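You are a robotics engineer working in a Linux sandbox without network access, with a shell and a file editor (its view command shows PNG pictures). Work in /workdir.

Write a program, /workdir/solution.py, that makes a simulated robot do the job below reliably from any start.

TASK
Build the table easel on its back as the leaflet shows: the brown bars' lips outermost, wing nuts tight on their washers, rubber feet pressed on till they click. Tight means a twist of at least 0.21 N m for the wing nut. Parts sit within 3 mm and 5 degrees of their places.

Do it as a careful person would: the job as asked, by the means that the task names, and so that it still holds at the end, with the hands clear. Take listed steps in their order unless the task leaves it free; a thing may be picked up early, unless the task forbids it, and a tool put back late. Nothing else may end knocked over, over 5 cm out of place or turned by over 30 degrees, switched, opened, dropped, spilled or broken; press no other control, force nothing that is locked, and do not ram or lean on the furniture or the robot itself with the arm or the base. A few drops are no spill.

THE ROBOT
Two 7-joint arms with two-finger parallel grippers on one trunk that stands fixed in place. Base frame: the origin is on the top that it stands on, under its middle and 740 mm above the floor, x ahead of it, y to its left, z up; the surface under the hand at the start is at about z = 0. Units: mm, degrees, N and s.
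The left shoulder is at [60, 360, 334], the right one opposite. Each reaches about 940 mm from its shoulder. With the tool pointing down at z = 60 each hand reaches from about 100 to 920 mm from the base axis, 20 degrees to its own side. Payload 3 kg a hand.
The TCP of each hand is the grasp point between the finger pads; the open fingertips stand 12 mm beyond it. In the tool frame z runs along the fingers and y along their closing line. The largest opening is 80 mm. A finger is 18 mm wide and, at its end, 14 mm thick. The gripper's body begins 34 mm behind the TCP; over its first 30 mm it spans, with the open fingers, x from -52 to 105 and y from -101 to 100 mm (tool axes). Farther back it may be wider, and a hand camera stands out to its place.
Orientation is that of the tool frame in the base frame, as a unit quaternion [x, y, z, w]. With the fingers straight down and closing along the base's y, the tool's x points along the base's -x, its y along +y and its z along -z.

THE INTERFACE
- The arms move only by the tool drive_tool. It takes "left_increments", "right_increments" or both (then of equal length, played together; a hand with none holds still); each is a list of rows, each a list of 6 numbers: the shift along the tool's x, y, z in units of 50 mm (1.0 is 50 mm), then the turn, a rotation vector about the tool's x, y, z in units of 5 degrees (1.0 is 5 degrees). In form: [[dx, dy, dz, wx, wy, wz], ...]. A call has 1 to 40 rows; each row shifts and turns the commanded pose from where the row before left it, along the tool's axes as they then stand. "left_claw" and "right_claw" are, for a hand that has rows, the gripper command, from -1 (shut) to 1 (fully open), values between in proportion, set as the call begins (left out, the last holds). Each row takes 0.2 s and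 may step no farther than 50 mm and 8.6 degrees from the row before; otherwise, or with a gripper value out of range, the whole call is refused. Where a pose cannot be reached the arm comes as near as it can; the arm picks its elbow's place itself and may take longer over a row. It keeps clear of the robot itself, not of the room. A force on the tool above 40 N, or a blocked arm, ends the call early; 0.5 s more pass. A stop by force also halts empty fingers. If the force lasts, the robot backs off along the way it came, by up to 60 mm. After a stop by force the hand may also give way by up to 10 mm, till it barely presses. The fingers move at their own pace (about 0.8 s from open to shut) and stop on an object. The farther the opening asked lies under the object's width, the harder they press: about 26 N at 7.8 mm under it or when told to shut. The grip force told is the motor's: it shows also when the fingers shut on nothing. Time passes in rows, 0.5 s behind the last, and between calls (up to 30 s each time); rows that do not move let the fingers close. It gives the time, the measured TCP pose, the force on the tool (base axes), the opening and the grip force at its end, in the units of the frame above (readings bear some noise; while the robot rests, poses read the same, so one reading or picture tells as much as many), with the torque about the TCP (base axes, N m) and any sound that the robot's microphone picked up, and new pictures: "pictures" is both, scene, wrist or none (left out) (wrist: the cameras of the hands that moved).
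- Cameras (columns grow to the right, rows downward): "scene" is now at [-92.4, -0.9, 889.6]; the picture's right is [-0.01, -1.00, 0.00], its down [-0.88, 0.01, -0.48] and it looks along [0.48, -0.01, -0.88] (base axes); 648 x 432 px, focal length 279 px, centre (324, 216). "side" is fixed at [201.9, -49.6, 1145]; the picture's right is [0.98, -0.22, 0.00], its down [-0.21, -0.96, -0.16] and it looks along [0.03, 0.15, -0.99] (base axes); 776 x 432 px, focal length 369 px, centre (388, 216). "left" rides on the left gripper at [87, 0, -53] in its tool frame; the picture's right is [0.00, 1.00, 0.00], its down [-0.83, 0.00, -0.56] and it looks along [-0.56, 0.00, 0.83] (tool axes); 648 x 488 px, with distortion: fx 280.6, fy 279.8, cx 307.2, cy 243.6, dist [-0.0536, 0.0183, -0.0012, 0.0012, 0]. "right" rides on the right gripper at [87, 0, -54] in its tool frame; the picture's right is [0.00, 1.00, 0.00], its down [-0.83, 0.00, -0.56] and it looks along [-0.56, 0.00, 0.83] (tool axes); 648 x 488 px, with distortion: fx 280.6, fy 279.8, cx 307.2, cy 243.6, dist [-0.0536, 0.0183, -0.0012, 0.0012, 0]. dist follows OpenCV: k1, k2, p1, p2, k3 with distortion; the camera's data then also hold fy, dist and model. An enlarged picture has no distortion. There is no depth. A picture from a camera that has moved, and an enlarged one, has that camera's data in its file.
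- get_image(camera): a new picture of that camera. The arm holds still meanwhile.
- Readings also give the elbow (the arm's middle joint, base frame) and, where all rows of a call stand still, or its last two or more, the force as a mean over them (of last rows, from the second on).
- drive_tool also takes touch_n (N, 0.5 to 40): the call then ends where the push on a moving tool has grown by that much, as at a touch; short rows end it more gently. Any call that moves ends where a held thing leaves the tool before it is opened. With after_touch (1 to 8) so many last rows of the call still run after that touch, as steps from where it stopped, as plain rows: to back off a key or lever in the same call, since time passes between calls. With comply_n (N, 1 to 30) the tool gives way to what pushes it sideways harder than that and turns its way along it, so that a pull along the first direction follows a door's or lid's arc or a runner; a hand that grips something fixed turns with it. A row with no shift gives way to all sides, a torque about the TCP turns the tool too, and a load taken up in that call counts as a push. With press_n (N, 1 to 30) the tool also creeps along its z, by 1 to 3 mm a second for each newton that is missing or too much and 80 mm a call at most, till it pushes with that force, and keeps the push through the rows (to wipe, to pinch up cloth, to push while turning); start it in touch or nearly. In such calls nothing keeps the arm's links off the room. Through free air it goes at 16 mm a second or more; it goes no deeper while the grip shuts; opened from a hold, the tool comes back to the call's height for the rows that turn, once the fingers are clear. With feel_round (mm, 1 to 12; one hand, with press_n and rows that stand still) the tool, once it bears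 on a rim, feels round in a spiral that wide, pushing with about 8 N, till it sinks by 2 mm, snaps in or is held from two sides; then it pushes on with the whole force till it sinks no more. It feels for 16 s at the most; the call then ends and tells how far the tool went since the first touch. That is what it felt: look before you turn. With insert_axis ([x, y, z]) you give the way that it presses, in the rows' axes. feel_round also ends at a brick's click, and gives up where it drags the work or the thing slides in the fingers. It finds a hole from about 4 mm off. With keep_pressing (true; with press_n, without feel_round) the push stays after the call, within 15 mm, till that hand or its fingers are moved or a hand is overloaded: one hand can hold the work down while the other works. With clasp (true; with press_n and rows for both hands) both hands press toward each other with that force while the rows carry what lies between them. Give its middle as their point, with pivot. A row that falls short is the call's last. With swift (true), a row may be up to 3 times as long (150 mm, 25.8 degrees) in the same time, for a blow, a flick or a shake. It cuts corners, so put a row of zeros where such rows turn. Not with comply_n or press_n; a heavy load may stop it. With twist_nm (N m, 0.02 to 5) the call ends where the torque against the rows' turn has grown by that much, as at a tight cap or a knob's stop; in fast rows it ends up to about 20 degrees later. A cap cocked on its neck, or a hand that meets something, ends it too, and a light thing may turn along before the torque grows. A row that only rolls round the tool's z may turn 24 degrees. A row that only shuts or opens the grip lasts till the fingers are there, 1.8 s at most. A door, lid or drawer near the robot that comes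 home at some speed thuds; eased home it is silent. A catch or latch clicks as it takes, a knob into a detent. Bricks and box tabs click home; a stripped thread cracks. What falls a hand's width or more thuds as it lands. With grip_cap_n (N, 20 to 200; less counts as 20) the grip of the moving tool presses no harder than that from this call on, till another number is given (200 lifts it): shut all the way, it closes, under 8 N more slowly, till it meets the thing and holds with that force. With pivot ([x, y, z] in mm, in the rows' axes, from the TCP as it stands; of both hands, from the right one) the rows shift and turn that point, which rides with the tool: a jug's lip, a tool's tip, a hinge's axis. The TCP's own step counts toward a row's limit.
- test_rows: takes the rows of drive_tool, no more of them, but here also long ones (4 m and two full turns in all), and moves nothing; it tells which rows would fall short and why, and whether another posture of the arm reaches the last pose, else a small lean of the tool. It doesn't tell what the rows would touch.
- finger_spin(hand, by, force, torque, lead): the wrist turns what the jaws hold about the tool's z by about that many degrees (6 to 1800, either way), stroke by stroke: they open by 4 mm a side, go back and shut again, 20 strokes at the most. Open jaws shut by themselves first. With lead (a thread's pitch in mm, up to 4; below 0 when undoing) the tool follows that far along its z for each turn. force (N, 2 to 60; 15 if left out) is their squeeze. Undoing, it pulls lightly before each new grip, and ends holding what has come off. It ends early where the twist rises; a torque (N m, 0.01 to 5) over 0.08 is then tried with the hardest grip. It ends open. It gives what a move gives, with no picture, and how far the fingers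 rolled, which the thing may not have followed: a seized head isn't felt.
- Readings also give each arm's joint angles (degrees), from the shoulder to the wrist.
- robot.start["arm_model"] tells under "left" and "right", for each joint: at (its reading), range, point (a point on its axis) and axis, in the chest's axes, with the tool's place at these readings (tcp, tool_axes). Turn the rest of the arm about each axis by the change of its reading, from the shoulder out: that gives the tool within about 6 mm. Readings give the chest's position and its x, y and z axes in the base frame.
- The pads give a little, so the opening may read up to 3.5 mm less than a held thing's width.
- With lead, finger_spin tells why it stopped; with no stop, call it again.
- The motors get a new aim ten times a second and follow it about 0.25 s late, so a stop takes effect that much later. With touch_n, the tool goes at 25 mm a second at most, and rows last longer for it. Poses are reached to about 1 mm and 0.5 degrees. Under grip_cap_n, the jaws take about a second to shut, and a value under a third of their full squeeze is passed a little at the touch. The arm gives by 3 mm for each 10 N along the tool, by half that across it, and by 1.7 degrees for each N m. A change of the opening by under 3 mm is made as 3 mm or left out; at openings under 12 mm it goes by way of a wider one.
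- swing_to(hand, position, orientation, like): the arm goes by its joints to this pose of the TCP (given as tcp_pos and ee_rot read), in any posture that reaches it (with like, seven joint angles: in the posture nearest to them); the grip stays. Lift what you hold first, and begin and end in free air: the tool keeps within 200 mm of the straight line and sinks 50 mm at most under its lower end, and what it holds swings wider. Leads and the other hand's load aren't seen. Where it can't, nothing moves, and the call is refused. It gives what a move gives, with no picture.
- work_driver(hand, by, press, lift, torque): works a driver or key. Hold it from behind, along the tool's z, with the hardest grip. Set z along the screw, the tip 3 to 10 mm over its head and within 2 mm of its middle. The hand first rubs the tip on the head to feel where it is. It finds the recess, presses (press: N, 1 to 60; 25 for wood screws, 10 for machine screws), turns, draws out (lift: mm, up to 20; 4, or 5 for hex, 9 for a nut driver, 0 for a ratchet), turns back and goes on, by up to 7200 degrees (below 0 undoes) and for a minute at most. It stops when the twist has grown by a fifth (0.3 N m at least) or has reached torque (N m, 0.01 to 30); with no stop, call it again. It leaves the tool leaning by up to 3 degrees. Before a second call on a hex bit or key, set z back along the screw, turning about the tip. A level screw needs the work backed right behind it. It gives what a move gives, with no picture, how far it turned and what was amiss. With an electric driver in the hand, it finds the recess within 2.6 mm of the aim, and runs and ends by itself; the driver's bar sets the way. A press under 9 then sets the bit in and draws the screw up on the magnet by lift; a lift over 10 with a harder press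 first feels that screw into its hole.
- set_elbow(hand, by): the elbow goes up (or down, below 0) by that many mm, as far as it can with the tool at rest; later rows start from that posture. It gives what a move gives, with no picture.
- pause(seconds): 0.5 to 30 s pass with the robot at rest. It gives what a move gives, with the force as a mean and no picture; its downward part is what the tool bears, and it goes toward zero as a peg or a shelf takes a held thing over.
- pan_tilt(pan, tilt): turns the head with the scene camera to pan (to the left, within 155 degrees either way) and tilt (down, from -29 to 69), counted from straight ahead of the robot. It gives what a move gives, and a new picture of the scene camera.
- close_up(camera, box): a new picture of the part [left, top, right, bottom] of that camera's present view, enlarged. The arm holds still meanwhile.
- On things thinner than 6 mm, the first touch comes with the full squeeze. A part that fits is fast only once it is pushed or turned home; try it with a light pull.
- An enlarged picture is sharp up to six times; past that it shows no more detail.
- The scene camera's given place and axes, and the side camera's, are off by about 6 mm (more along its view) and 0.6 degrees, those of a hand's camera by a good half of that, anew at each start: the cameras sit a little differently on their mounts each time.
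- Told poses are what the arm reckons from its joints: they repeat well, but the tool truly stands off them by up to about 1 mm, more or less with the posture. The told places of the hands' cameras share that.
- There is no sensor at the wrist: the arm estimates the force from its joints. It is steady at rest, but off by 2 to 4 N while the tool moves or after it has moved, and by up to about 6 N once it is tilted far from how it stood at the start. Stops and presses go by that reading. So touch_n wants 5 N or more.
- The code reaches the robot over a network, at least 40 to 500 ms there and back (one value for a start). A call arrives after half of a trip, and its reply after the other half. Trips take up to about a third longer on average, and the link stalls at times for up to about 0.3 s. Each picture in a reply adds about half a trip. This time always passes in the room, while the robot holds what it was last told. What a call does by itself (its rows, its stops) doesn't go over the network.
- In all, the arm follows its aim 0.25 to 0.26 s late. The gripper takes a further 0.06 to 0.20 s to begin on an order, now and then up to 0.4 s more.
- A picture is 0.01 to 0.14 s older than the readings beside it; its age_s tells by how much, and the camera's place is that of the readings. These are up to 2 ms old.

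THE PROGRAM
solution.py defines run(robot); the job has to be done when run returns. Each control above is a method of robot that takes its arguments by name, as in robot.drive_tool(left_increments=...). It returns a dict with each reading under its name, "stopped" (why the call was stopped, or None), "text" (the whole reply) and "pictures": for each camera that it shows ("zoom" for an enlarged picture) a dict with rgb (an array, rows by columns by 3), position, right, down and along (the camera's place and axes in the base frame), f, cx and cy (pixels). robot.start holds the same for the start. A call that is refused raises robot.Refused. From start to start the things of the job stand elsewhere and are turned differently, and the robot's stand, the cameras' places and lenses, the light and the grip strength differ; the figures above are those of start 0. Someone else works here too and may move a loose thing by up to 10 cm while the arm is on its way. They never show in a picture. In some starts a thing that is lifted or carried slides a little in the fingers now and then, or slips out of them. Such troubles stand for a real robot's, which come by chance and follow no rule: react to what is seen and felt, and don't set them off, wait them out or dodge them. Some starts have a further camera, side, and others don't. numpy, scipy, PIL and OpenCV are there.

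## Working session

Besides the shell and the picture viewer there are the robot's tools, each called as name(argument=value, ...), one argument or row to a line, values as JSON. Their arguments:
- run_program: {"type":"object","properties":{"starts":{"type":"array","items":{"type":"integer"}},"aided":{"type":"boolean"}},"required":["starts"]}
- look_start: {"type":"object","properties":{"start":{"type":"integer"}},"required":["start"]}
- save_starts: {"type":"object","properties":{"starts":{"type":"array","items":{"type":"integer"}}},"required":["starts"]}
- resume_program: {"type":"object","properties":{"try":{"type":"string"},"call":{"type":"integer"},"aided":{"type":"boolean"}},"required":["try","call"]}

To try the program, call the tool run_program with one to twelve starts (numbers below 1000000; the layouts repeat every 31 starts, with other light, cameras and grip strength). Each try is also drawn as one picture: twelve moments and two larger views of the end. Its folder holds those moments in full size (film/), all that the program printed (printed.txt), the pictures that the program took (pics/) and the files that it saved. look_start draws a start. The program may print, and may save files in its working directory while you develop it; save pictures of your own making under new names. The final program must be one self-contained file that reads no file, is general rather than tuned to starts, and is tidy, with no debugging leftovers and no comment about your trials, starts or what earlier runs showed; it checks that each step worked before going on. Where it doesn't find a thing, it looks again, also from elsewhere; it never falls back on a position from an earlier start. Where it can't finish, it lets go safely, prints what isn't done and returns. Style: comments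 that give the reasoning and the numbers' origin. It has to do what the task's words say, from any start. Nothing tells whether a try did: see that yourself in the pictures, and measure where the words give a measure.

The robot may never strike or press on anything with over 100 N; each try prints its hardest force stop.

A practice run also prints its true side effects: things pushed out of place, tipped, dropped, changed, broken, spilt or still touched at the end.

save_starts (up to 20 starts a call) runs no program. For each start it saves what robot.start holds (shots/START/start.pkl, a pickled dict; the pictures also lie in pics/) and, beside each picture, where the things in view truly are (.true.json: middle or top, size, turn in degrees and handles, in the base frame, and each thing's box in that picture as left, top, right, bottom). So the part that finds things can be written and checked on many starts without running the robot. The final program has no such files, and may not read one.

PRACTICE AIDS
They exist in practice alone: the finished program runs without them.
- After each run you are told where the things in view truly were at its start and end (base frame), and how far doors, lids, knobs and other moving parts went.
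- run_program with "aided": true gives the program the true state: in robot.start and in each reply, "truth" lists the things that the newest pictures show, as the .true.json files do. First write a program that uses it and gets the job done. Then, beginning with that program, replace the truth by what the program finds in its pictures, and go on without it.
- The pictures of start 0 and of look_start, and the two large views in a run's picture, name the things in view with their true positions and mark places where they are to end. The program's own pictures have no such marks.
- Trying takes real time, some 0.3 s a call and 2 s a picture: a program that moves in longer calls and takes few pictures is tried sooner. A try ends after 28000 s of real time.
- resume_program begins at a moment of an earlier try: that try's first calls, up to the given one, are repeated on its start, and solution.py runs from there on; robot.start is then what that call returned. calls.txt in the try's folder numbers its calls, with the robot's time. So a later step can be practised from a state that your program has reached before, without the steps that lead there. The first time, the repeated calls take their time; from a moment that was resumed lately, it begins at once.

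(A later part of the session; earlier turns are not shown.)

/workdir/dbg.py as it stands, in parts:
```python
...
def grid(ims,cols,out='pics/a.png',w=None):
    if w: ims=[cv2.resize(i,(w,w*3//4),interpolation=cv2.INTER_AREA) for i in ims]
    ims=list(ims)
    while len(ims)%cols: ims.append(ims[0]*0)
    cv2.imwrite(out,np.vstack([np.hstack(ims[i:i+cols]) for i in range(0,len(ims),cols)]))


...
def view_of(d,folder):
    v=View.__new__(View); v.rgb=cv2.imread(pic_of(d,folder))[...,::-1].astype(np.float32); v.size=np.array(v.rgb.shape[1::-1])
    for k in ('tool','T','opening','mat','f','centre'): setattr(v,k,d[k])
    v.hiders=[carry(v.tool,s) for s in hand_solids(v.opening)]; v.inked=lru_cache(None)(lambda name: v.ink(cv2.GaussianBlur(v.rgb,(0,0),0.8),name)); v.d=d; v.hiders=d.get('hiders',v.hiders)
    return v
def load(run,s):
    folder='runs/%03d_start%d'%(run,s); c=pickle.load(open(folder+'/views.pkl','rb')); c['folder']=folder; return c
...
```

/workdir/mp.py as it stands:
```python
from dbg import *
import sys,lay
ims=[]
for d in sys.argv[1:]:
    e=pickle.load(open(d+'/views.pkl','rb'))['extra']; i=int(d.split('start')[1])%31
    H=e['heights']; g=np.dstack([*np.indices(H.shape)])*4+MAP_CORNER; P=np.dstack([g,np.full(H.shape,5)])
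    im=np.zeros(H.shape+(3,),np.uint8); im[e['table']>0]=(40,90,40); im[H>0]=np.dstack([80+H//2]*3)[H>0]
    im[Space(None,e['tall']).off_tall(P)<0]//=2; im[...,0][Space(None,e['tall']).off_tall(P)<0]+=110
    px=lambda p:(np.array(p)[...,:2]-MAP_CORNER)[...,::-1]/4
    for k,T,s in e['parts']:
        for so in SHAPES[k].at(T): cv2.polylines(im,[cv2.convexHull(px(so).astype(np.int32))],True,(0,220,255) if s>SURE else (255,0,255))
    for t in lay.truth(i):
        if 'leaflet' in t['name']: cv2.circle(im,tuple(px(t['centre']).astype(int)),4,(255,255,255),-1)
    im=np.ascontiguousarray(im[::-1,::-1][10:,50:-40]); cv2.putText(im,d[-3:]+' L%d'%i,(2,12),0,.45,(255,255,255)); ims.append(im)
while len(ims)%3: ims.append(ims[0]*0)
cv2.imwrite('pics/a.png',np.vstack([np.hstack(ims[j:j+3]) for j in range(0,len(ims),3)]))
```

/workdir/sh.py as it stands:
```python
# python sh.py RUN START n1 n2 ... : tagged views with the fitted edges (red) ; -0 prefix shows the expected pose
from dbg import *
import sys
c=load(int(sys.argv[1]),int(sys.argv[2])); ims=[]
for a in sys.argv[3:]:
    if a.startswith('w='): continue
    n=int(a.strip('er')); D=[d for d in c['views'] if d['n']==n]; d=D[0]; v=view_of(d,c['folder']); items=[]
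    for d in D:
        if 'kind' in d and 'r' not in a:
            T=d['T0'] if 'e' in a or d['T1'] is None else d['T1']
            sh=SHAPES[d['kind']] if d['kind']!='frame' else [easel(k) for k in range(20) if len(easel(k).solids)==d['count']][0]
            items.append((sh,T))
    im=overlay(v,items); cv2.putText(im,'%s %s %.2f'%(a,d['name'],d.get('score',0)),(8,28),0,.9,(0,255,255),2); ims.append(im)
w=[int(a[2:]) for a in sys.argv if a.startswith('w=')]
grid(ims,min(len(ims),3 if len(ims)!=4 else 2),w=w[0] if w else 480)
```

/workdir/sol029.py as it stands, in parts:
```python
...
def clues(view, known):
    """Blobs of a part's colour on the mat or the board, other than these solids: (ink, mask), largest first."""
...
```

```bash
cd /workdir && ./sp 029 136 109 113 330 | grep -v close_up; ./sp 029 136 132 137 330; ./sp 029 133 135 139 330; ./sp 029 136 200 206 330;  ./sp 029 138 238 242 330; ./sp 029 138 474 478 330; python sh.py 29 125 82 90 153 172 w=420
```

```text
109 177.2 {right_claw: -1,right: 1x} | r p[331.9,338.2,14.1] F[0.2,1.3,0] M[-0.19,-0.3,0.11] o17.0 q[66,62,4,70,-4,48,72] 
110 178.6 {right: 3x} | r p[331.9,338.5,34] F[-0.9,0.6,-1.2] M[-0.11,-0.29,-0.12] o17.0 q[66,59,4,71,-4,50,72] 
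111 180.1 {right: 3x} | r p[332.3,337.9,75.9] F[-0.9,1.2,-2.2] M[-0.18,-0.49,-0.08] o17.0 q[66,54,4,73,-4,52,72] 
112 182.6 {right: 25x} | r p[302.1,268.9,78.9] F[-0.4,0.8,-0.2] M[-0.03,-0.01,0.05] o0.0 q[56,42,14,98,-14,42,24]  / stopped in row 8 (right hand): the held thing left the tool; 
113 183.8 {right: 2x} | r p[302.1,268.9,89.9] F[0.1,0,-0.7] M[-0.03,-0.1,-0.13] o0.0 q[56,41,15,98,-14,43,24] 
132 220.9 {right_claw: -1,right: 1x} | r p[283.5,275.9,13.8] F[-1,0.9,0.5] M[-0.29,-0.28,0.04] o17.0 q[55,50,17,94,-21,39,47] 
133 222.3 {right: 3x} | r p[283,275.5,34] F[-0.5,1.1,-2] M[-0.25,-0.14,-0.1] o17.0 q[55,48,18,95,-20,40,47] 
134 223.8 {right: 3x} | r p[283.3,276.1,75.8] F[-0.5,1,-1.1] M[-0.16,-0.11,0.14] o17.0 q[54,43,19,97,-19,43,46] 
135 229.6 {right: 30x} | r p[262.4,113.6,159.6] F[-0.6,-0.1,-0.6] M[-0.08,-0.01,0.03] o0.0 q[12,17,54,134,-23,38,-94]  / heard: thud / stopped in row 26 (right hand): the held thing left the tool; 
136 236.8 {right: 32x} | r p[329.2,-590.3,399.9] F[0.2,0.4,0.8] M[-0.1,0.03,-0.07] o0.0 q[-58,-24,15,130,4,93,-5] 
137 241.4 {left: 15x} | l p[322,114.2,259.5] F[1.5,-0.2,-0.2] M[-0.08,-0.15,0.06] o79.5 q[26,-14,9,143,18,74,26] 
135 193.4 {right_claw: -1,right: 1x} | r p[392.7,-207.2,14] F[-0.9,1.3,0.7] M[0.05,-0.01,0.05] o23.5 q[42,21,-8,156,42,4,-98] 
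136 194.6 {right: 3x} | r p[392.8,-207.3,33.2] F[-0.6,1.9,0.2] M[-0.12,-0.03,0.24] o23.5 q[48,17,-15,158,36,7,-93] 
137 195.7 {right: 3x} | r p[392.4,-207.3,75.7] F[0.1,1.6,-1.6] M[-0.13,-0.11,0.04] o19.0 q[60,7,-31,161,17,13,-79] 
138 196.3 {right: 13x} | r p[391.2,-202.3,75.5] F[-0.6,1.1,-0.6] M[-0.01,-0.12,-0.02] o0.0 q[61,7,-31,161,17,13,-77]  / stopped in row 1 (right hand): the held thing left the tool; 
139 197.2 {right_claw: -0.8,right: 1x} | r p[391.3,-202.4,75.4] F[-0.5,1.1,-0.6] M[-0.01,-0.11,-0.04] o8.2 q[61,7,-31,161,17,13,-77] 
200 331.4 {right_claw: -1,right: 1x} | r p[257.3,44.8,14.3] F[-1.8,0.3,1.4] M[0.05,-0.39,0.12] o21.5 q[48,26,11,143,-25,12,86] 
201 332.8 {right: 3x} | r p[257.3,44.5,34.2] F[-0.9,1,-2.7] M[-0.11,-0.11,-0.08] o21.5 q[45,23,14,144,-23,15,83] 
202 334.2 {right: 3x} | r p[257.6,44.6,75.9] F[-0.7,0.9,-2.3] M[-0.07,-0.11,0.06] o21.5 q[41,16,20,146,-16,20,78] 
203 336.1 {right: 5x} | r p[300.1,200.6,75] F[-0.5,0.9,-2.1] M[-0.11,-0.11,0.2] o21.5 q[48,34,19,113,-18,36,78] 
204 337.1 {right: 1x} | r p[300.4,200.3,49.5] F[-1,1.4,-2.7] M[-0.19,-0.17,0.14] o21.5 q[49,38,17,112,-19,33,79] 
205 339.5 {touch_n: 7,right: 10x} | r p[299.7,200.2,27.5] F[-1.1,0.5,-2] M[-0.1,-0.01,0.05] o21.5 q[50,40,16,112,-20,31,80]  / stopped in row 8 (right hand): the force on the tool changed by as much as was asked; the commanded pose now lies on the rows line,as far along as the tool got
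206 341.7 {right: 7x} | r p[299.2,200.3,89.7] F[-0.6,0.2,-3.8] M[-0.05,-0.1,-0.14] o21.5 q[49,33,18,113,-17,37,78] 
238 364.6 {touch_n: 7,left: 8x} | l p[250.3,79.6,13.7] F[0.8,1.2,0.9] M[-0.12,0.03,0.11] o38.6 q[49,19,-1,161,-32,-1,80] 
239 365.8 {left_claw: -1,left: 1x} | l p[250.3,79.8,13.8] F[0.7,1.4,0.4] M[-0.13,0.03,0.09] o21.6 q[49,19,-1,161,-32,-1,80] 
240 367.2 {left: 3x} | l p[250.4,80,33.3] F[-1.7,0.1,-3.4] M[-0.04,-0.21,0.05] o21.6 q[40,14,8,163,-32,3,79] 
241 368.5 {left: 3x} | l p[250.5,79.9,75.9] F[-0.4,-1,-0.4] M[0.06,0,-0.05] o0.0 q[23,4,30,166,-9,11,62]  / stopped in row 3 (left hand): the held thing left the tool; 
242 369.5 {left_claw: -0.8,left: 1x} | l p[250.6,79.8,75.9] F[-0.3,-1,-0.4] M[0.05,0.01,-0.05] o8.0 q[23,4,30,166,-9,11,62] 
474 744.4 {touch_n: 7,left: 8x} | l p[249.9,40.5,13.8] F[-1.6,1.8,0.2] M[-0.21,-0.15,0.08] o38.6 q[58,20,0,158,-5,2,-57] 
475 745.4 {left_claw: -1,left: 1x} | l p[249.9,40.6,13.9] F[-1.7,0.1,0] M[-0.13,-0.23,0.04] o21.6 q[58,20,0,158,-5,2,-56] 
476 746.6 {left: 3x} | l p[249.9,40.4,33.7] F[-0.6,1.1,-3.4] M[-0.31,0.03,0.04] o21.6 q[57,16,1,159,-5,6,-57] 
477 747.8 {left: 3x} | l p[250.3,40.5,75.3] F[0.3,0.1,-1.7] M[-0.22,0.04,-0.02] o0.0 q[54,7,4,160,-3,13,-58]  / stopped in row 3 (left hand): the held thing left the tool; 
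478 748.9 {left_claw: -0.8,left: 1x} | l p[250.3,40.5,75.4] F[0.3,0.1,-1.6] M[-0.21,0.04,-0.03] o8.0 q[54,7,4,160,-3,13,-58] 
```

View /workdir/pics/a.png

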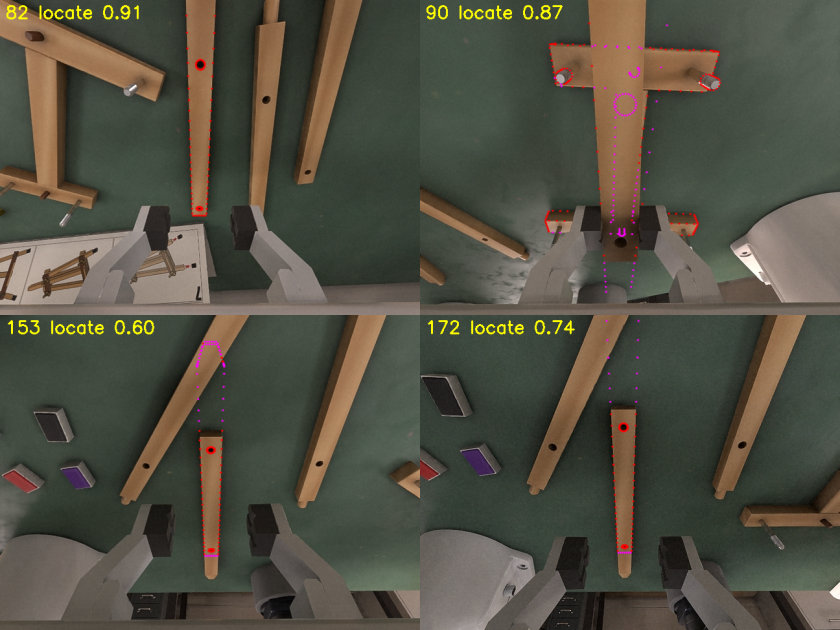

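```bash
cd /workdir
cat > t14.py <<'E'
from dbg import *
import sys
ims=[]
for a in sys.argv[2:]:
    s,*ks=map(int,a.split(':')); c=load(int(sys.argv[1]),s); S=[d for d in c['views'] if d['name']=='station']
    for k in ks:
        v=view_of(S[k],c['folder']); im=v.rgb.astype(np.uint8)[...,::-1].copy()
        for ink,blob in clues(v,[]):
            cs,_=cv2.findContours(blob,0,1); cv2.drawContours(im,cs,-1,{'wood':(0,0,255),'brass':(0,255,255),'black':(255,0,255),'steel':(255,255,0),'board':(255,0,0)}[ink],1)
        cv2.putText(im,'%d:%d'%(s,k),(5,20),0,.7,(255,255,255),2); ims.append(im)
grid(ims,3,w=500)
E
python t14.py 29 125:2 132:1 145:2 136:4 138:4 149:3; grep clue runs/029_start1{25,45,49}/log.txt | grep -E "wood|brass" | awk '$2<70' | cut -c15-100
```

```text
125/log.txt:13 16 clue wood [236.1   68.25   0.  ] 134 leg 0.92
125/log.txt:20 21 clue wood [278.57 -47.55   0.  ] 141 mast 0.92
125/log.txt:21 21 clue wood [326.04  18.85   0.  ] 134 mast 0.93
125/log.txt:34 35 clue wood [ 243.98 -237.41    0.  ] 124 frame 0.88
125/log.txt:35 35 clue wood [327.5   13.76   0.  ] 134 mast 0.89
125/log.txt:36 35 clue brass [ 392.38 -353.13    0.  ] 13 nut 0.82
125/log.txt:41 41 clue wood [ 205.61 -437.61    0.  ] 92 ledge 0.87
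125/log.txt:42 41 clue wood [ 420.75 -567.19    0.  ] 56 bar 0.97
125/log.txt:46 41 clue brass [ 536.49 -540.44    0.  ] 15 nut 0.84
125/log.txt:52 49 clue brass [ 135.42 -643.16    0.  ] 15 nut 0.86
125/log.txt:54 49 clue brass [ 445.05 -692.46    0.  ] 14 nut 0.84
145/log.txt:14 18 clue wood [361.36 158.77   0.  ] 142 leg 0.94
145/log.txt:20 24 clue wood [ 253.99 -158.75    0.  ] 123 frame 0.88
145/log.txt:21 24 clue wood [362.34 155.     0.  ] 142 leg 0.88
145/log.txt:22 24 clue wood [339.75  14.82   0.  ] 134 leg 0.89
145/log.txt:36 42 clue brass [ 365.73 -380.37    0.  ] 13 nut 0.9
145/log.txt:37 42 clue brass [ 246.55 -290.38    0.  ] 11 nut 0.84
145/log.txt:39 42 clue brass [ 404.42 -210.96   -0.  ] 10 nut 0.86
145/log.txt:44 49 clue wood [  72.28 -525.5     0.  ] 86 ledge 0.73
145/log.txt:48 49 clue brass [ 519.63 -517.75    0.  ] 14 nut 0.86
145/log.txt:53 57 clue wood [ 426.42 -734.09    0.  ] 55 bar 0.94
149/log.txt:9 12 clue wood [431.15 476.45   0.  ] 82 mast 0.81
149/log.txt:17 22 clue wood [246.73 202.25   0.  ] 133 leg 0.89
149/log.txt:18 22 clue wood [470.42 294.38   0.  ] 134 leg 0.84
149/log.txt:24 31 clue wood [277.66  33.94   0.  ] 123 frame 0.87
149/log.txt:25 31 clue brass [112.22  -2.31   0.  ] 15 nut 0.91
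149/log.txt:34 45 clue wood [ 515.11 -326.61    0.  ] 93 ledge 0.89
149/log.txt:40 45 clue brass [ 331.94 -107.4     0.  ] 10 nut 0.8
149/log.txt:46 60 clue wood [ 219.13 -450.51    0.  ] 54 bar 0.91
```

View /workdir/pics/a.png

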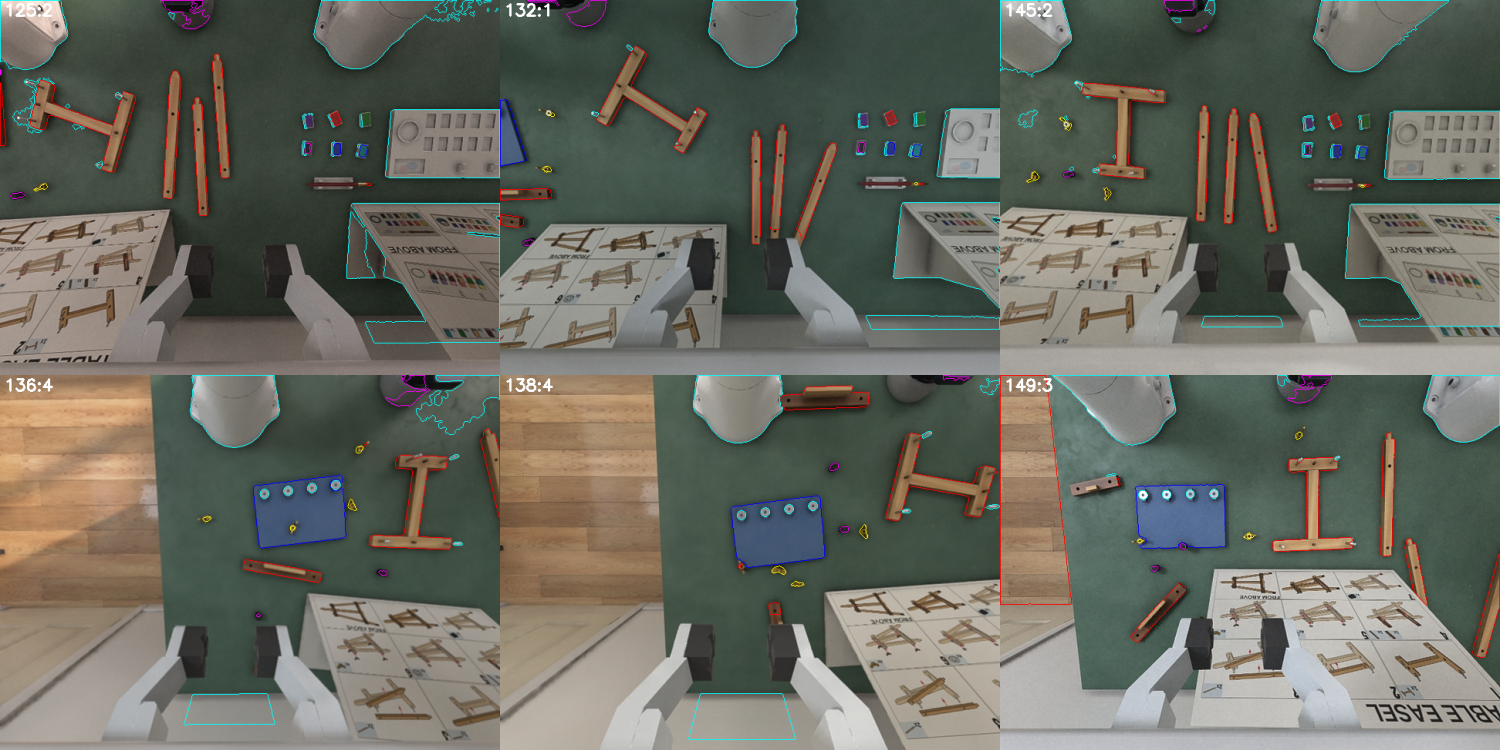

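```bash
cd /workdir && ls && wc -l src/*
```

```text
build.py
d0.txt
d1.txt
dbg.py
dry.py
ed.py
ex
fix0.pkl
fix_r0.pkl
fixes023.pkl
lay.py
mont.py
mp.py
p0.prof
pics
runs
seat023.pkl
sh.py
shots
show.py
sol029.py
solution.py
sp
src
st.pkl
start0
t.py
t10.py
t11.py
t12.py
t13.py
t14.py
t2.py
t3.py
t4.py
t5.py
t6.py
t7.py
t8.py
t9.py
t_bundle.py
   107 src/a_base.py
   134 src/b_arm.py
   122 src/c_shapes.py
   339 src/d_view.py
   124 src/e_space.py
   290 src/f_move.py
   207 src/g_bench.py
   224 src/h_grasp.py
   415 src/i_steps.py
   207 src/j_job.py
  2169 total
```

```bash
cd /workdir && cat src/a_base.py src/b_arm.py src/c_shapes.py
```

```text
import itertools
from collections import namedtuple
from contextlib import suppress
from functools import lru_cache

import cv2
import numpy as np
from scipy import ndimage
from scipy.optimize import least_squares
from scipy.spatial import ConvexHull
from scipy.spatial.transform import Rotation

HANDS = ("left", "right")
OTHER = {"left": "right", "right": "left"}


class Trouble(Exception):
    """A step did not work. point, if given, is where things may no longer lie as they did."""

    def __init__(self, reason, point=None):
        super().__init__(reason)
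        self.point = point


# ---------------------------------------------------------------- poses
# A pose is a 4 x 4 matrix; lengths are in mm and angles in degrees.

def shift(x=0.0, y=0.0, z=0.0):
    T = np.eye(4)
    T[:3, 3] = x, y, z
    return T


def turn(axis, angle):
    i, j = {"x": (1, 2), "y": (2, 0), "z": (0, 1)}[axis]
    c, s = np.cos(np.radians(angle)), np.sin(np.radians(angle))
    T = np.eye(4)
    T[i, i], T[i, j], T[j, i], T[j, j] = c, -s, s, c
    return T


def twist(v):
    """The pose for a shift v[:3] and a rotation vector v[3:]."""
    T = shift(*v[:3])
    T[:3, :3] = Rotation.from_rotvec(v[3:], degrees=True).as_matrix()
    return T


def untwist(T):
    return np.r_[T[:3, 3], Rotation.from_matrix(T[:3, :3]).as_rotvec(degrees=True)]


def inv(T):
    out = np.eye(4)
    out[:3, :3] = T[:3, :3].T
    out[:3, 3] = -T[:3, :3].T @ T[:3, 3]
    return out


def carry(T, points):
    return np.asarray(points, float) @ T[:3, :3].T + T[:3, 3]


def flat(x, y, z=0.0, yaw=0.0):
    return shift(x, y, z) @ turn("z", yaw)


def heading(v):
    return np.degrees(np.arctan2(v[1], v[0]))


def wrap(angle):
    return (angle + 180) % 360 - 180


def norm(v):
    return np.linalg.norm(v, axis=-1)


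def down(point, yaw, tilt=0.0):
    """Tool pose with the fingers down and the camera's side toward yaw; tilt raises that side."""
    return flat(*point, yaw) @ turn("x", 180) @ turn("y", tilt)


def raised(T, by):
    return shift(z=by) @ T


def at_least(T, z):
    return raised(T, max(0, z - T[2, 3]))


def lean(T):
    """How far T's z axis is from upright."""
    return np.degrees(np.arccos(np.clip(T[2, 2], -1, 1)))


def between(A, B, step, angle):
    """Poses on the straight way from A to B, B included, no farther apart than step and angle."""
    way, spin = B[:3, 3] - A[:3, 3], untwist(inv(A) @ B)[3:]
    count = max(1, int(np.ceil(max(norm(way) / step, norm(spin) / angle) - 1e-6)))
    shares = np.arange(1, count + 1)[:, None] / count
    poses = np.tile(A, (count, 1, 1))
    poses[:, :3, :3] = A[:3, :3] @ Rotation.from_rotvec(shares * spin, degrees=True).as_matrix()
    poses[:, :3, 3] += shares * way
    return list(poses)


# ---------------------------------------------------------------- the arms
# Link lengths and joint ranges are those of robot.start["arm_model"], put in Denavit-Hartenberg
# form (a, d, alpha). A joint reading r stands for the angle SIGN * r + ZERO.

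SHOULDER = {"left": np.array([60.0, 360, 334]), "right": np.array([60.0, -360, 334])}
SIGN = {"left": np.array([-1, 1, -1, -1, -1, -1, -1]), "right": np.array([1, 1, 1, -1, 1, -1, 1])}
ZERO = {"left": np.array([0, 0, 0, 0, 0, 180, -45]), "right": np.array([0, 0, 0, 0, 0, 180, 45])}
LINKS = np.array([turn("x", alpha) @ shift(a, 0, d) for a, d, alpha in [
    (0, 0, 0), (0, 0, -90), (0, 316, 90), (82.5, 0, 90), (-82.5, 384, -90), (0, 0, 90), (88, 0, 90)]])
TOOL = {"left": flat(0, 0, 207, -135), "right": flat(0, 0, 207, 135)}
RANGE = np.array([[-164, 164], [-99, 99], [-164, 164], [-174, -6], [-164, 164], [1, 213], [-164, 164]])

# Balls (x, y, z, radius) that fill the seven links and the hand, each in its own frame.
BALLS = [
    [(0, -70, 0, 58), (0, -30, 0, 60), (0, 0, -70, 60), (0, 0, -120, 60), (0, 0, -170, 60)],
    [(0, 0, 30, 60), (0, 0, 70, 58), (0, -70, 0, 58), (0, -120, 0, 58), (0, -170, 0, 58)],
    [(0, 0, -60, 55), (0, 0, -100, 60), (80, 55, 0, 55), (80, 20, 0, 55)],
    [(0, 0, 20, 55), (0, 0, 55, 55), (-80, 95, 0, 58), (-80, 60, 0, 55)],
    [(0, 0, -260, 56), (0, 0, -220, 55), (0, 50, -180, 42), (0, 80, -130, 30), (0, 88, -80, 30), (0, 35, 0, 50), (0, 78, 0, 50)],
    [(0, 0, 5, 50), (86, 35, 0, 47), (86, -10, 0, 47)],
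    [(0, 0, 70, 46), (35, 35, 82, 30), (55, 55, 84, 25)],
    [(0, y, z, 24) for y in (-80, -48, -16, 16, 48, 80) for z in (-54, -86)]
    + [(88, 0, -63, 21), (55, 0, -80, 14), (-40, 0, -62, 23)],
]
BALL_LINK = np.array([i for i, link in enumerate(BALLS) for _ in link])
BALL_AT = np.array([ball for link in BALLS for ball in link], float)
# What never moves: the two arms' plinths and the camera mast between them with its clamp.
FIXED = np.array(
    [(60 + x, side + y, z, r) for side in (360, -360)
     for x, y, z, r in [(0, 0, 35, 74), (0, 0, 95, 68), (-60, 45, 20, 60), (-60, -45, 20, 60), (-70, 0, 65, 62)]]
    + [(0, 0, 25, 48), (0, 0, 70, 42), (40, 0, 110, 30), (-5, 0, 115, 36), (-70, 0, 120, 38)]
    + [(-10 - 0.25 * rise, 0, 150 + rise, 26) for rise in range(0, 760, 38)], float)


def link_frames(hand, q):
    """Frames of the seven links and of the tool for the postures q: (n, 8, 4, 4)."""
    q = np.radians(np.atleast_2d(q))
    joints = np.zeros(q.shape + (4, 4))
    joints[..., 0, 0] = joints[..., 1, 1] = np.cos(q)
    joints[..., 1, 0] = np.sin(q)
    joints[..., 0, 1] = -joints[..., 1, 0]
    joints[..., 2, 2] = joints[..., 3, 3] = 1
    steps, frames = LINKS @ joints, np.empty((len(q), 8, 4, 4))
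    T = shift(*SHOULDER[hand])
    for i in range(7):
        T = frames[:, i] = T @ steps[:, i]
    frames[:, 7] = T @ TOOL[hand]
    return frames


def solve_arm(hand, T):
    """All postures that reach T, in closed form for every third degree of the last joint.

    The last joint fixes the wrist centre, whose distance from the shoulder gives the elbow's bend;
    the forearm lies square to the sixth axis (two ways), and the shoulder follows (two ways).
    """
    def dot(a, b):
        return (a * b).sum(-1, keepdims=True)

    x7, y7, z7, centre = (T @ inv(TOOL[hand]))[:3].T
    q7 = np.radians(np.repeat(np.arange(-162, 163, 3.0), 4))[:, None]
    wrist_way = np.resize([1, 1, -1, -1], len(q7))[:, None]
    shoulder_way = np.resize([1, -1], len(q7))[:, None]
    x6, z6 = np.cos(q7) * x7 - np.sin(q7) * y7, np.sin(q7) * x7 + np.cos(q7) * y7
    reach = centre - 88 * x6 - SHOULDER[hand]
    upper, fore, offset = 316, 384, 82.5
    a, b = upper * fore - offset ** 2, offset * (upper + fore)
    with np.errstate(invalid="ignore", divide="ignore"):
        spare = dot(reach, reach) - upper ** 2 - fore ** 2 - 2 * offset ** 2
        q4 = -np.arccos(spare / 2 / np.hypot(a, b)) - np.arctan2(b, a)
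        s, c = np.sin(q4), np.cos(q4)
        across, along = upper * s + offset * c - offset, upper * c - offset * s + fore
        u, v = dot(x6, reach), -dot(z7, reach)
        q6 = np.arctan2(u, v) + wrist_way * np.arccos(along / np.hypot(u, v))
        z5, x5 = np.sin(q6) * x6 - np.cos(q6) * z7, np.cos(q6) * x6 + np.sin(q6) * z7
        x4 = (reach - along * z5) / across
        q5 = np.arctan2(dot(x4, z6), dot(x4, x5))
        z3, x3 = s * x4 + c * z5, c * x4 - s * z5
        q2 = shoulder_way * np.arccos(z3[:, 2:])
        q1 = np.arctan2(shoulder_way * z3[:, 1:2], shoulder_way * z3[:, :1])
        x2 = np.c_[np.cos(q2) * np.cos(q1), np.cos(q2) * np.sin(q1), -np.sin(q2)]
        q3 = np.arctan2(dot(x3, np.c_[-np.sin(q1), np.cos(q1), 0 * q1]), dot(x3, x2))
        q = np.degrees(np.c_[q1, q2, q3, q4, q5, q6, q7])
        q[:, 5] = (q[:, 5] + 70) % 360 - 70
    return q[((q >= RANGE[:, 0]) & (q <= RANGE[:, 1])).all(1)]


def glide(hand, q, poses):
    """The postures that rows through these poses lead to: the arm moves its joints the least it can."""
    path = [np.array(q, float)]
    frames = link_frames(hand, q)[0]
    for T in [T for A, B in zip([frames[7]] + list(poses), poses) for T in between(A, B, 25, 8)]:
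        for _ in range(6):
            axes, arms = frames[:7, :3, 2], frames[7, :3, 3] - frames[:7, :3, 3]
            J = np.r_[np.cross(axes, arms).T / 200, axes.T]     # 200 mm weigh as much as a radian
            R = T[:3, :3] @ frames[7, :3, :3].T
            miss = np.r_[(T[:3, 3] - frames[7, :3, 3]) / 200, (R - R.T)[[2, 0, 1], [1, 2, 0]] / 2]
            step = np.degrees(J.T @ np.linalg.solve(J @ J.T + 1e-3 * np.eye(6), miss))
            path.append(path[-1] + step / max(1, abs(step).max() / 10))
            frames = link_frames(hand, path[-1])[0]
            if abs(step).max() < 10 and norm(J @ np.radians(step) - miss) < 0.005:
                break
        else:
            path.append(RANGE[:, 1] + 1.0)      # by a singular posture the joints would race; that counts as out of range
        if ((path[-1] < RANGE[:, 0]) | (path[-1] > RANGE[:, 1])).any():
            break


def awkwardness(q):
    """0 for a plain elbow-up posture; grows with twisted links, a long reach and near the joints' ends."""
    room = np.minimum(q - RANGE[:, 0], RANGE[:, 1] - q)
    wanted = np.array([20, 12, 20, 8, 20, 15, 15])
    return (6 * (np.maximum(0, 1 - room / wanted) ** 2).sum(-1) + (np.maximum(0, q[..., 3] + 95) / 25) ** 2
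            + (q[..., 2] / 50) ** 2 + (q[..., 4] / 70) ** 2 + (q[..., 0] / 130) ** 2)


def arm_balls(frames):
    """The centres (n, m, 3) of an arm's balls."""
    F = frames[:, BALL_LINK]
    return (F[..., :3, :3] @ BALL_AT[:, :3, None])[..., 0] + F[..., :3, 3]


def arms_apart(hand, path, beside):
    """Least distance between an arm in any of these postures and the other in the posture beside."""
    return gap(arm_balls(link_frames(hand, path)), BALL_AT[:, 3], arm_balls(link_frames(OTHER[hand], beside)), BALL_AT[:, 3]).min()


def gap(a, ra, b, rb):
    """Least distance between two sets of balls, for each posture."""
    squares = (a * a).sum(-1)[..., None] + (b * b).sum(-1)[..., None, :] - 2 * a @ np.swapaxes(b, -1, -2)
    return (np.sqrt(np.maximum(squares, 0)) - ra[:, None] - rb).min((-2, -1))


# ---------------------------------------------------------------- the parts
# Sizes are those of the kit, measured in the hand cameras' pictures. Every part has z up and its
# origin on its underside, midway between its holes.

class Shape:
    """A part as convex solids, with points along the edges that a camera can find.

    solids: (corners, ink), with no ink for mere bulk; rings: (pose, radius, ink within), rims that
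    face along the pose's z.
    """

    def __init__(self, solids, rings=()):
        self.solids = [np.array(corners, float) for corners, _ in solids]
        self.inks = [ink for _, ink in solids]
        self.colour = self.inks[0]
        self.corners = np.vstack(self.solids)
        self.middle = (self.corners.min(0) + self.corners.max(0)) / 2
        self.radius = norm(self.corners - self.middle).max()
        self.faces, rows = [], []
        for index, corners in enumerate(self.solids):
            hull = ConvexHull(corners)
            self.faces.append(np.unique(hull.equations.round(5), axis=0))
            normal = hull.equations[:, :3]
            for i, j in [(i, j) for i, near in enumerate(hull.neighbors) for j in near if i < j]:
                if self.inks[index] and normal[i] @ normal[j] < 0.9999:
                    a, b = corners[np.intersect1d(hull.simplices[i], hull.simplices[j])]
                    count = int(min(norm(b - a) / 2, 5) + norm(b - a) / 12 + 0.6)
                    lower, upper = sorted((normal[i], normal[j]), key=lambda face: face[2])
                    rows += [(a + (b - a) * (k + 0.5) / count, (b - a) / norm(b - a), upper, lower,
                              index, self.inks[index]) for k in range(count)]
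        for (T, radius, ink), angle in itertools.product(rings, range(0, 360, 15)):
            out, along, up = (T @ turn("z", angle))[:3, :3].T
            rows.append((T[:3, 3] + radius * out, along, up, -out, -1, ink))
        self.point, self.along, self.face_a, self.face_b, self.solid, self.ink = map(np.array, zip(*rows))
        self.brim = (self.face_a[:, 2] > 0.99) & (abs(self.face_b[:, 2]) < 0.01) & (self.ink == "wood")
        self.cloud = np.vstack([self.point, self.corners])

    def at(self, T):
        return [carry(T, solid) for solid in self.solids]

    def resting(self, T=np.eye(4)):
        """The pose in which the part, turned by T, rests on z = 0 with its middle over the origin."""
        return shift(*-carry(T, self.middle)[:2], -carry(T, self.corners)[:, 2].min()) @ T


def block(x0, x1, y0, y1, z0, z1):
    return list(itertools.product((x0, x1), (y0, y1), (z0, z1)))


def lathe(profile, T=np.eye(4), sides=24):
    """Corners of a round solid about T's z axis; profile lists (radius, height)."""
    angles = np.arange(sides) * 2 * np.pi / sides
    return carry(T, [(r * np.cos(a), r * np.sin(a), z) for r, z in profile for a in angles])


FRAME_TOP, PLY = 14.0, 12.0                 # thickness of the frame, and of the sticks and bars
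STUD_TOP, DOWEL_TOP = 50.0, 22.0
BAR_TOP = FRAME_TOP + 2 * PLY
DOWELS = np.array([(-87.5, 0), (87.5, 0)])  # the frame's x runs from the long cross bar to the short one
STUDS = np.array([(-87.5, 75), (-87.5, -75), (87.5, 37), (87.5, -37)])
LEG_SPAN = norm(STUDS[2] - STUDS[0])
PEG_ROOT, PEG_TIP = -LEG_SPAN / 2 - 55, -LEG_SPAN / 2 - 69
WASHER_THICK, NUT_BOSS, FOOT_LONG = 1.6, 8.0, 20.0
BOARD_TOP, PERCH_TOP = 9.0, 17.0
PERCHES = np.array([(x, -48, PERCH_TOP) for x in (-78, -26, 26, 78)])       # where the washers lie on the board
STUD_PROFILE = [(3, 39), (3, STUD_TOP - 1.3), (2, STUD_TOP)]


def drilled(solids, span):
    return Shape(solids, [(shift(side * span / 2, 0, PLY), 3.55, "hole") for side in (1, -1)])


def lipped(half, span, lip_half, lip_top):
    """A brown bar; its pale lip stands along the edge at +y."""
    return drilled([(block(-half, half, -12, 12, 0, PLY), "wood"),
                    (block(-lip_half, lip_half, 4, 12, PLY, lip_top), "pale")], span)


def wing(side):
    outline = [(5, 1.6), (11, 4), (16.1, 10.3), (15.2, 16), (13.6, 17.7), (9.2, 17.7), (4.7, 8)]
    return [(side * x, y, z) for x, z in outline for y in (-1.5, 1.5)]


SHAPES = {
    "frame": Shape(
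        [(block(-99.5, -75.5, -90, 90, 0, FRAME_TOP), "wood"), (block(75.5, 99.5, -52, 52, 0, FRAME_TOP), "wood"),
         (block(-75.5, 75.5, -11, 11, 0, FRAME_TOP), "wood")]
        + [(lathe([(3, FRAME_TOP), (3, DOWEL_TOP)], shift(*d), 12), "hole") for d in DOWELS]
        + [(lathe(STUD_PROFILE, shift(*s), 12), "steel") for s in STUDS]),
    "mast": drilled([(block(-102.5, 162.5, -10, 10, 0, PLY) + block(177.5, 177.5, -5, 5, 0, PLY)[:4], "wood")], 175),
    "leg": drilled([(block(PEG_ROOT, LEG_SPAN / 2 + 18, -9, 9, 0, PLY), "wood"),
                    (lathe([(5, PEG_TIP), (5, PEG_ROOT)], shift(z=PLY / 2) @ turn("y", 90), 16), "wood")], LEG_SPAN),
    "ledge": lipped(92, 150, 45, 32),
    "bar": lipped(54, 74, 12, 24),
    # A washer's flank mirrors what it lies on, so only its top face shows.
    "washer": Shape([(lathe([(9, WASHER_THICK - 0.05), (9, WASHER_THICK)]), "grey")], [(shift(z=WASHER_THICK), 3.3, "rim")]),
    "nut": Shape([(lathe([(6.9, 0), (5.6, NUT_BOSS)]), "brass"), (wing(1), "brass"), (wing(-1), "brass")],
                 [(shift(z=NUT_BOSS), 3.15, "rim")]),
    "foot": Shape([(lathe([(8, 0), (9, FOOT_LONG - 2), (7.7, FOOT_LONG)]), "black")]),     # its mouth is at z = 0
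    "board": Shape([(block(-100, 100, -70, 70, 0, BOARD_TOP), "board")]
                   + [(block(x - 5, x + 5, y - 13, y + 13, BOARD_TOP, z), None) for x, y, z in PERCHES]),
    "stud": Shape([(lathe(STUD_PROFILE, sides=16), "steel")], [(shift(z=STUD_TOP), 2, "rim")]),
}
WOOD = ("frame", "mast", "leg", "ledge", "bar")
# The ways in which a loose part can lie, the plain one first.
RESTS = {**dict.fromkeys(WOOD + ("board", "washer"), [np.eye(4)]),
         "nut": [np.eye(4), turn("x", 114), turn("y", 47)],
         "foot": [np.eye(4), turn("y", 87), turn("y", 180)]}
TENT = np.array(block(0, 193, -210, 210, 0, 0)[::2] + [(96.5, y, 265) for y in (-210, 210)])    # a leaflet, stood up


def hand_solids(opening):
    """The pads, the fingers' shanks and the hand's body in the tool frame, a little oversize."""
    solids = [block(-20, 20, -102, 102, -100, -33)]
    for side in (1, -1):
        inner = opening / 2 - 0.4
        pad = block(-9.6, 9.6, inner, inner + 15, -7.5, 12.5)
        shank = block(-9.6, 9.6, inner + 6, inner + 15.5, -7, -6) + block(-11.5, 11.5, inner + 10, inner + 27, -36, -22)
        solids += [np.array(pad) * (1, side, 1), np.array(shank) * (1, side, 1)]
    return [np.array(solid, float) for solid in solids]
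```

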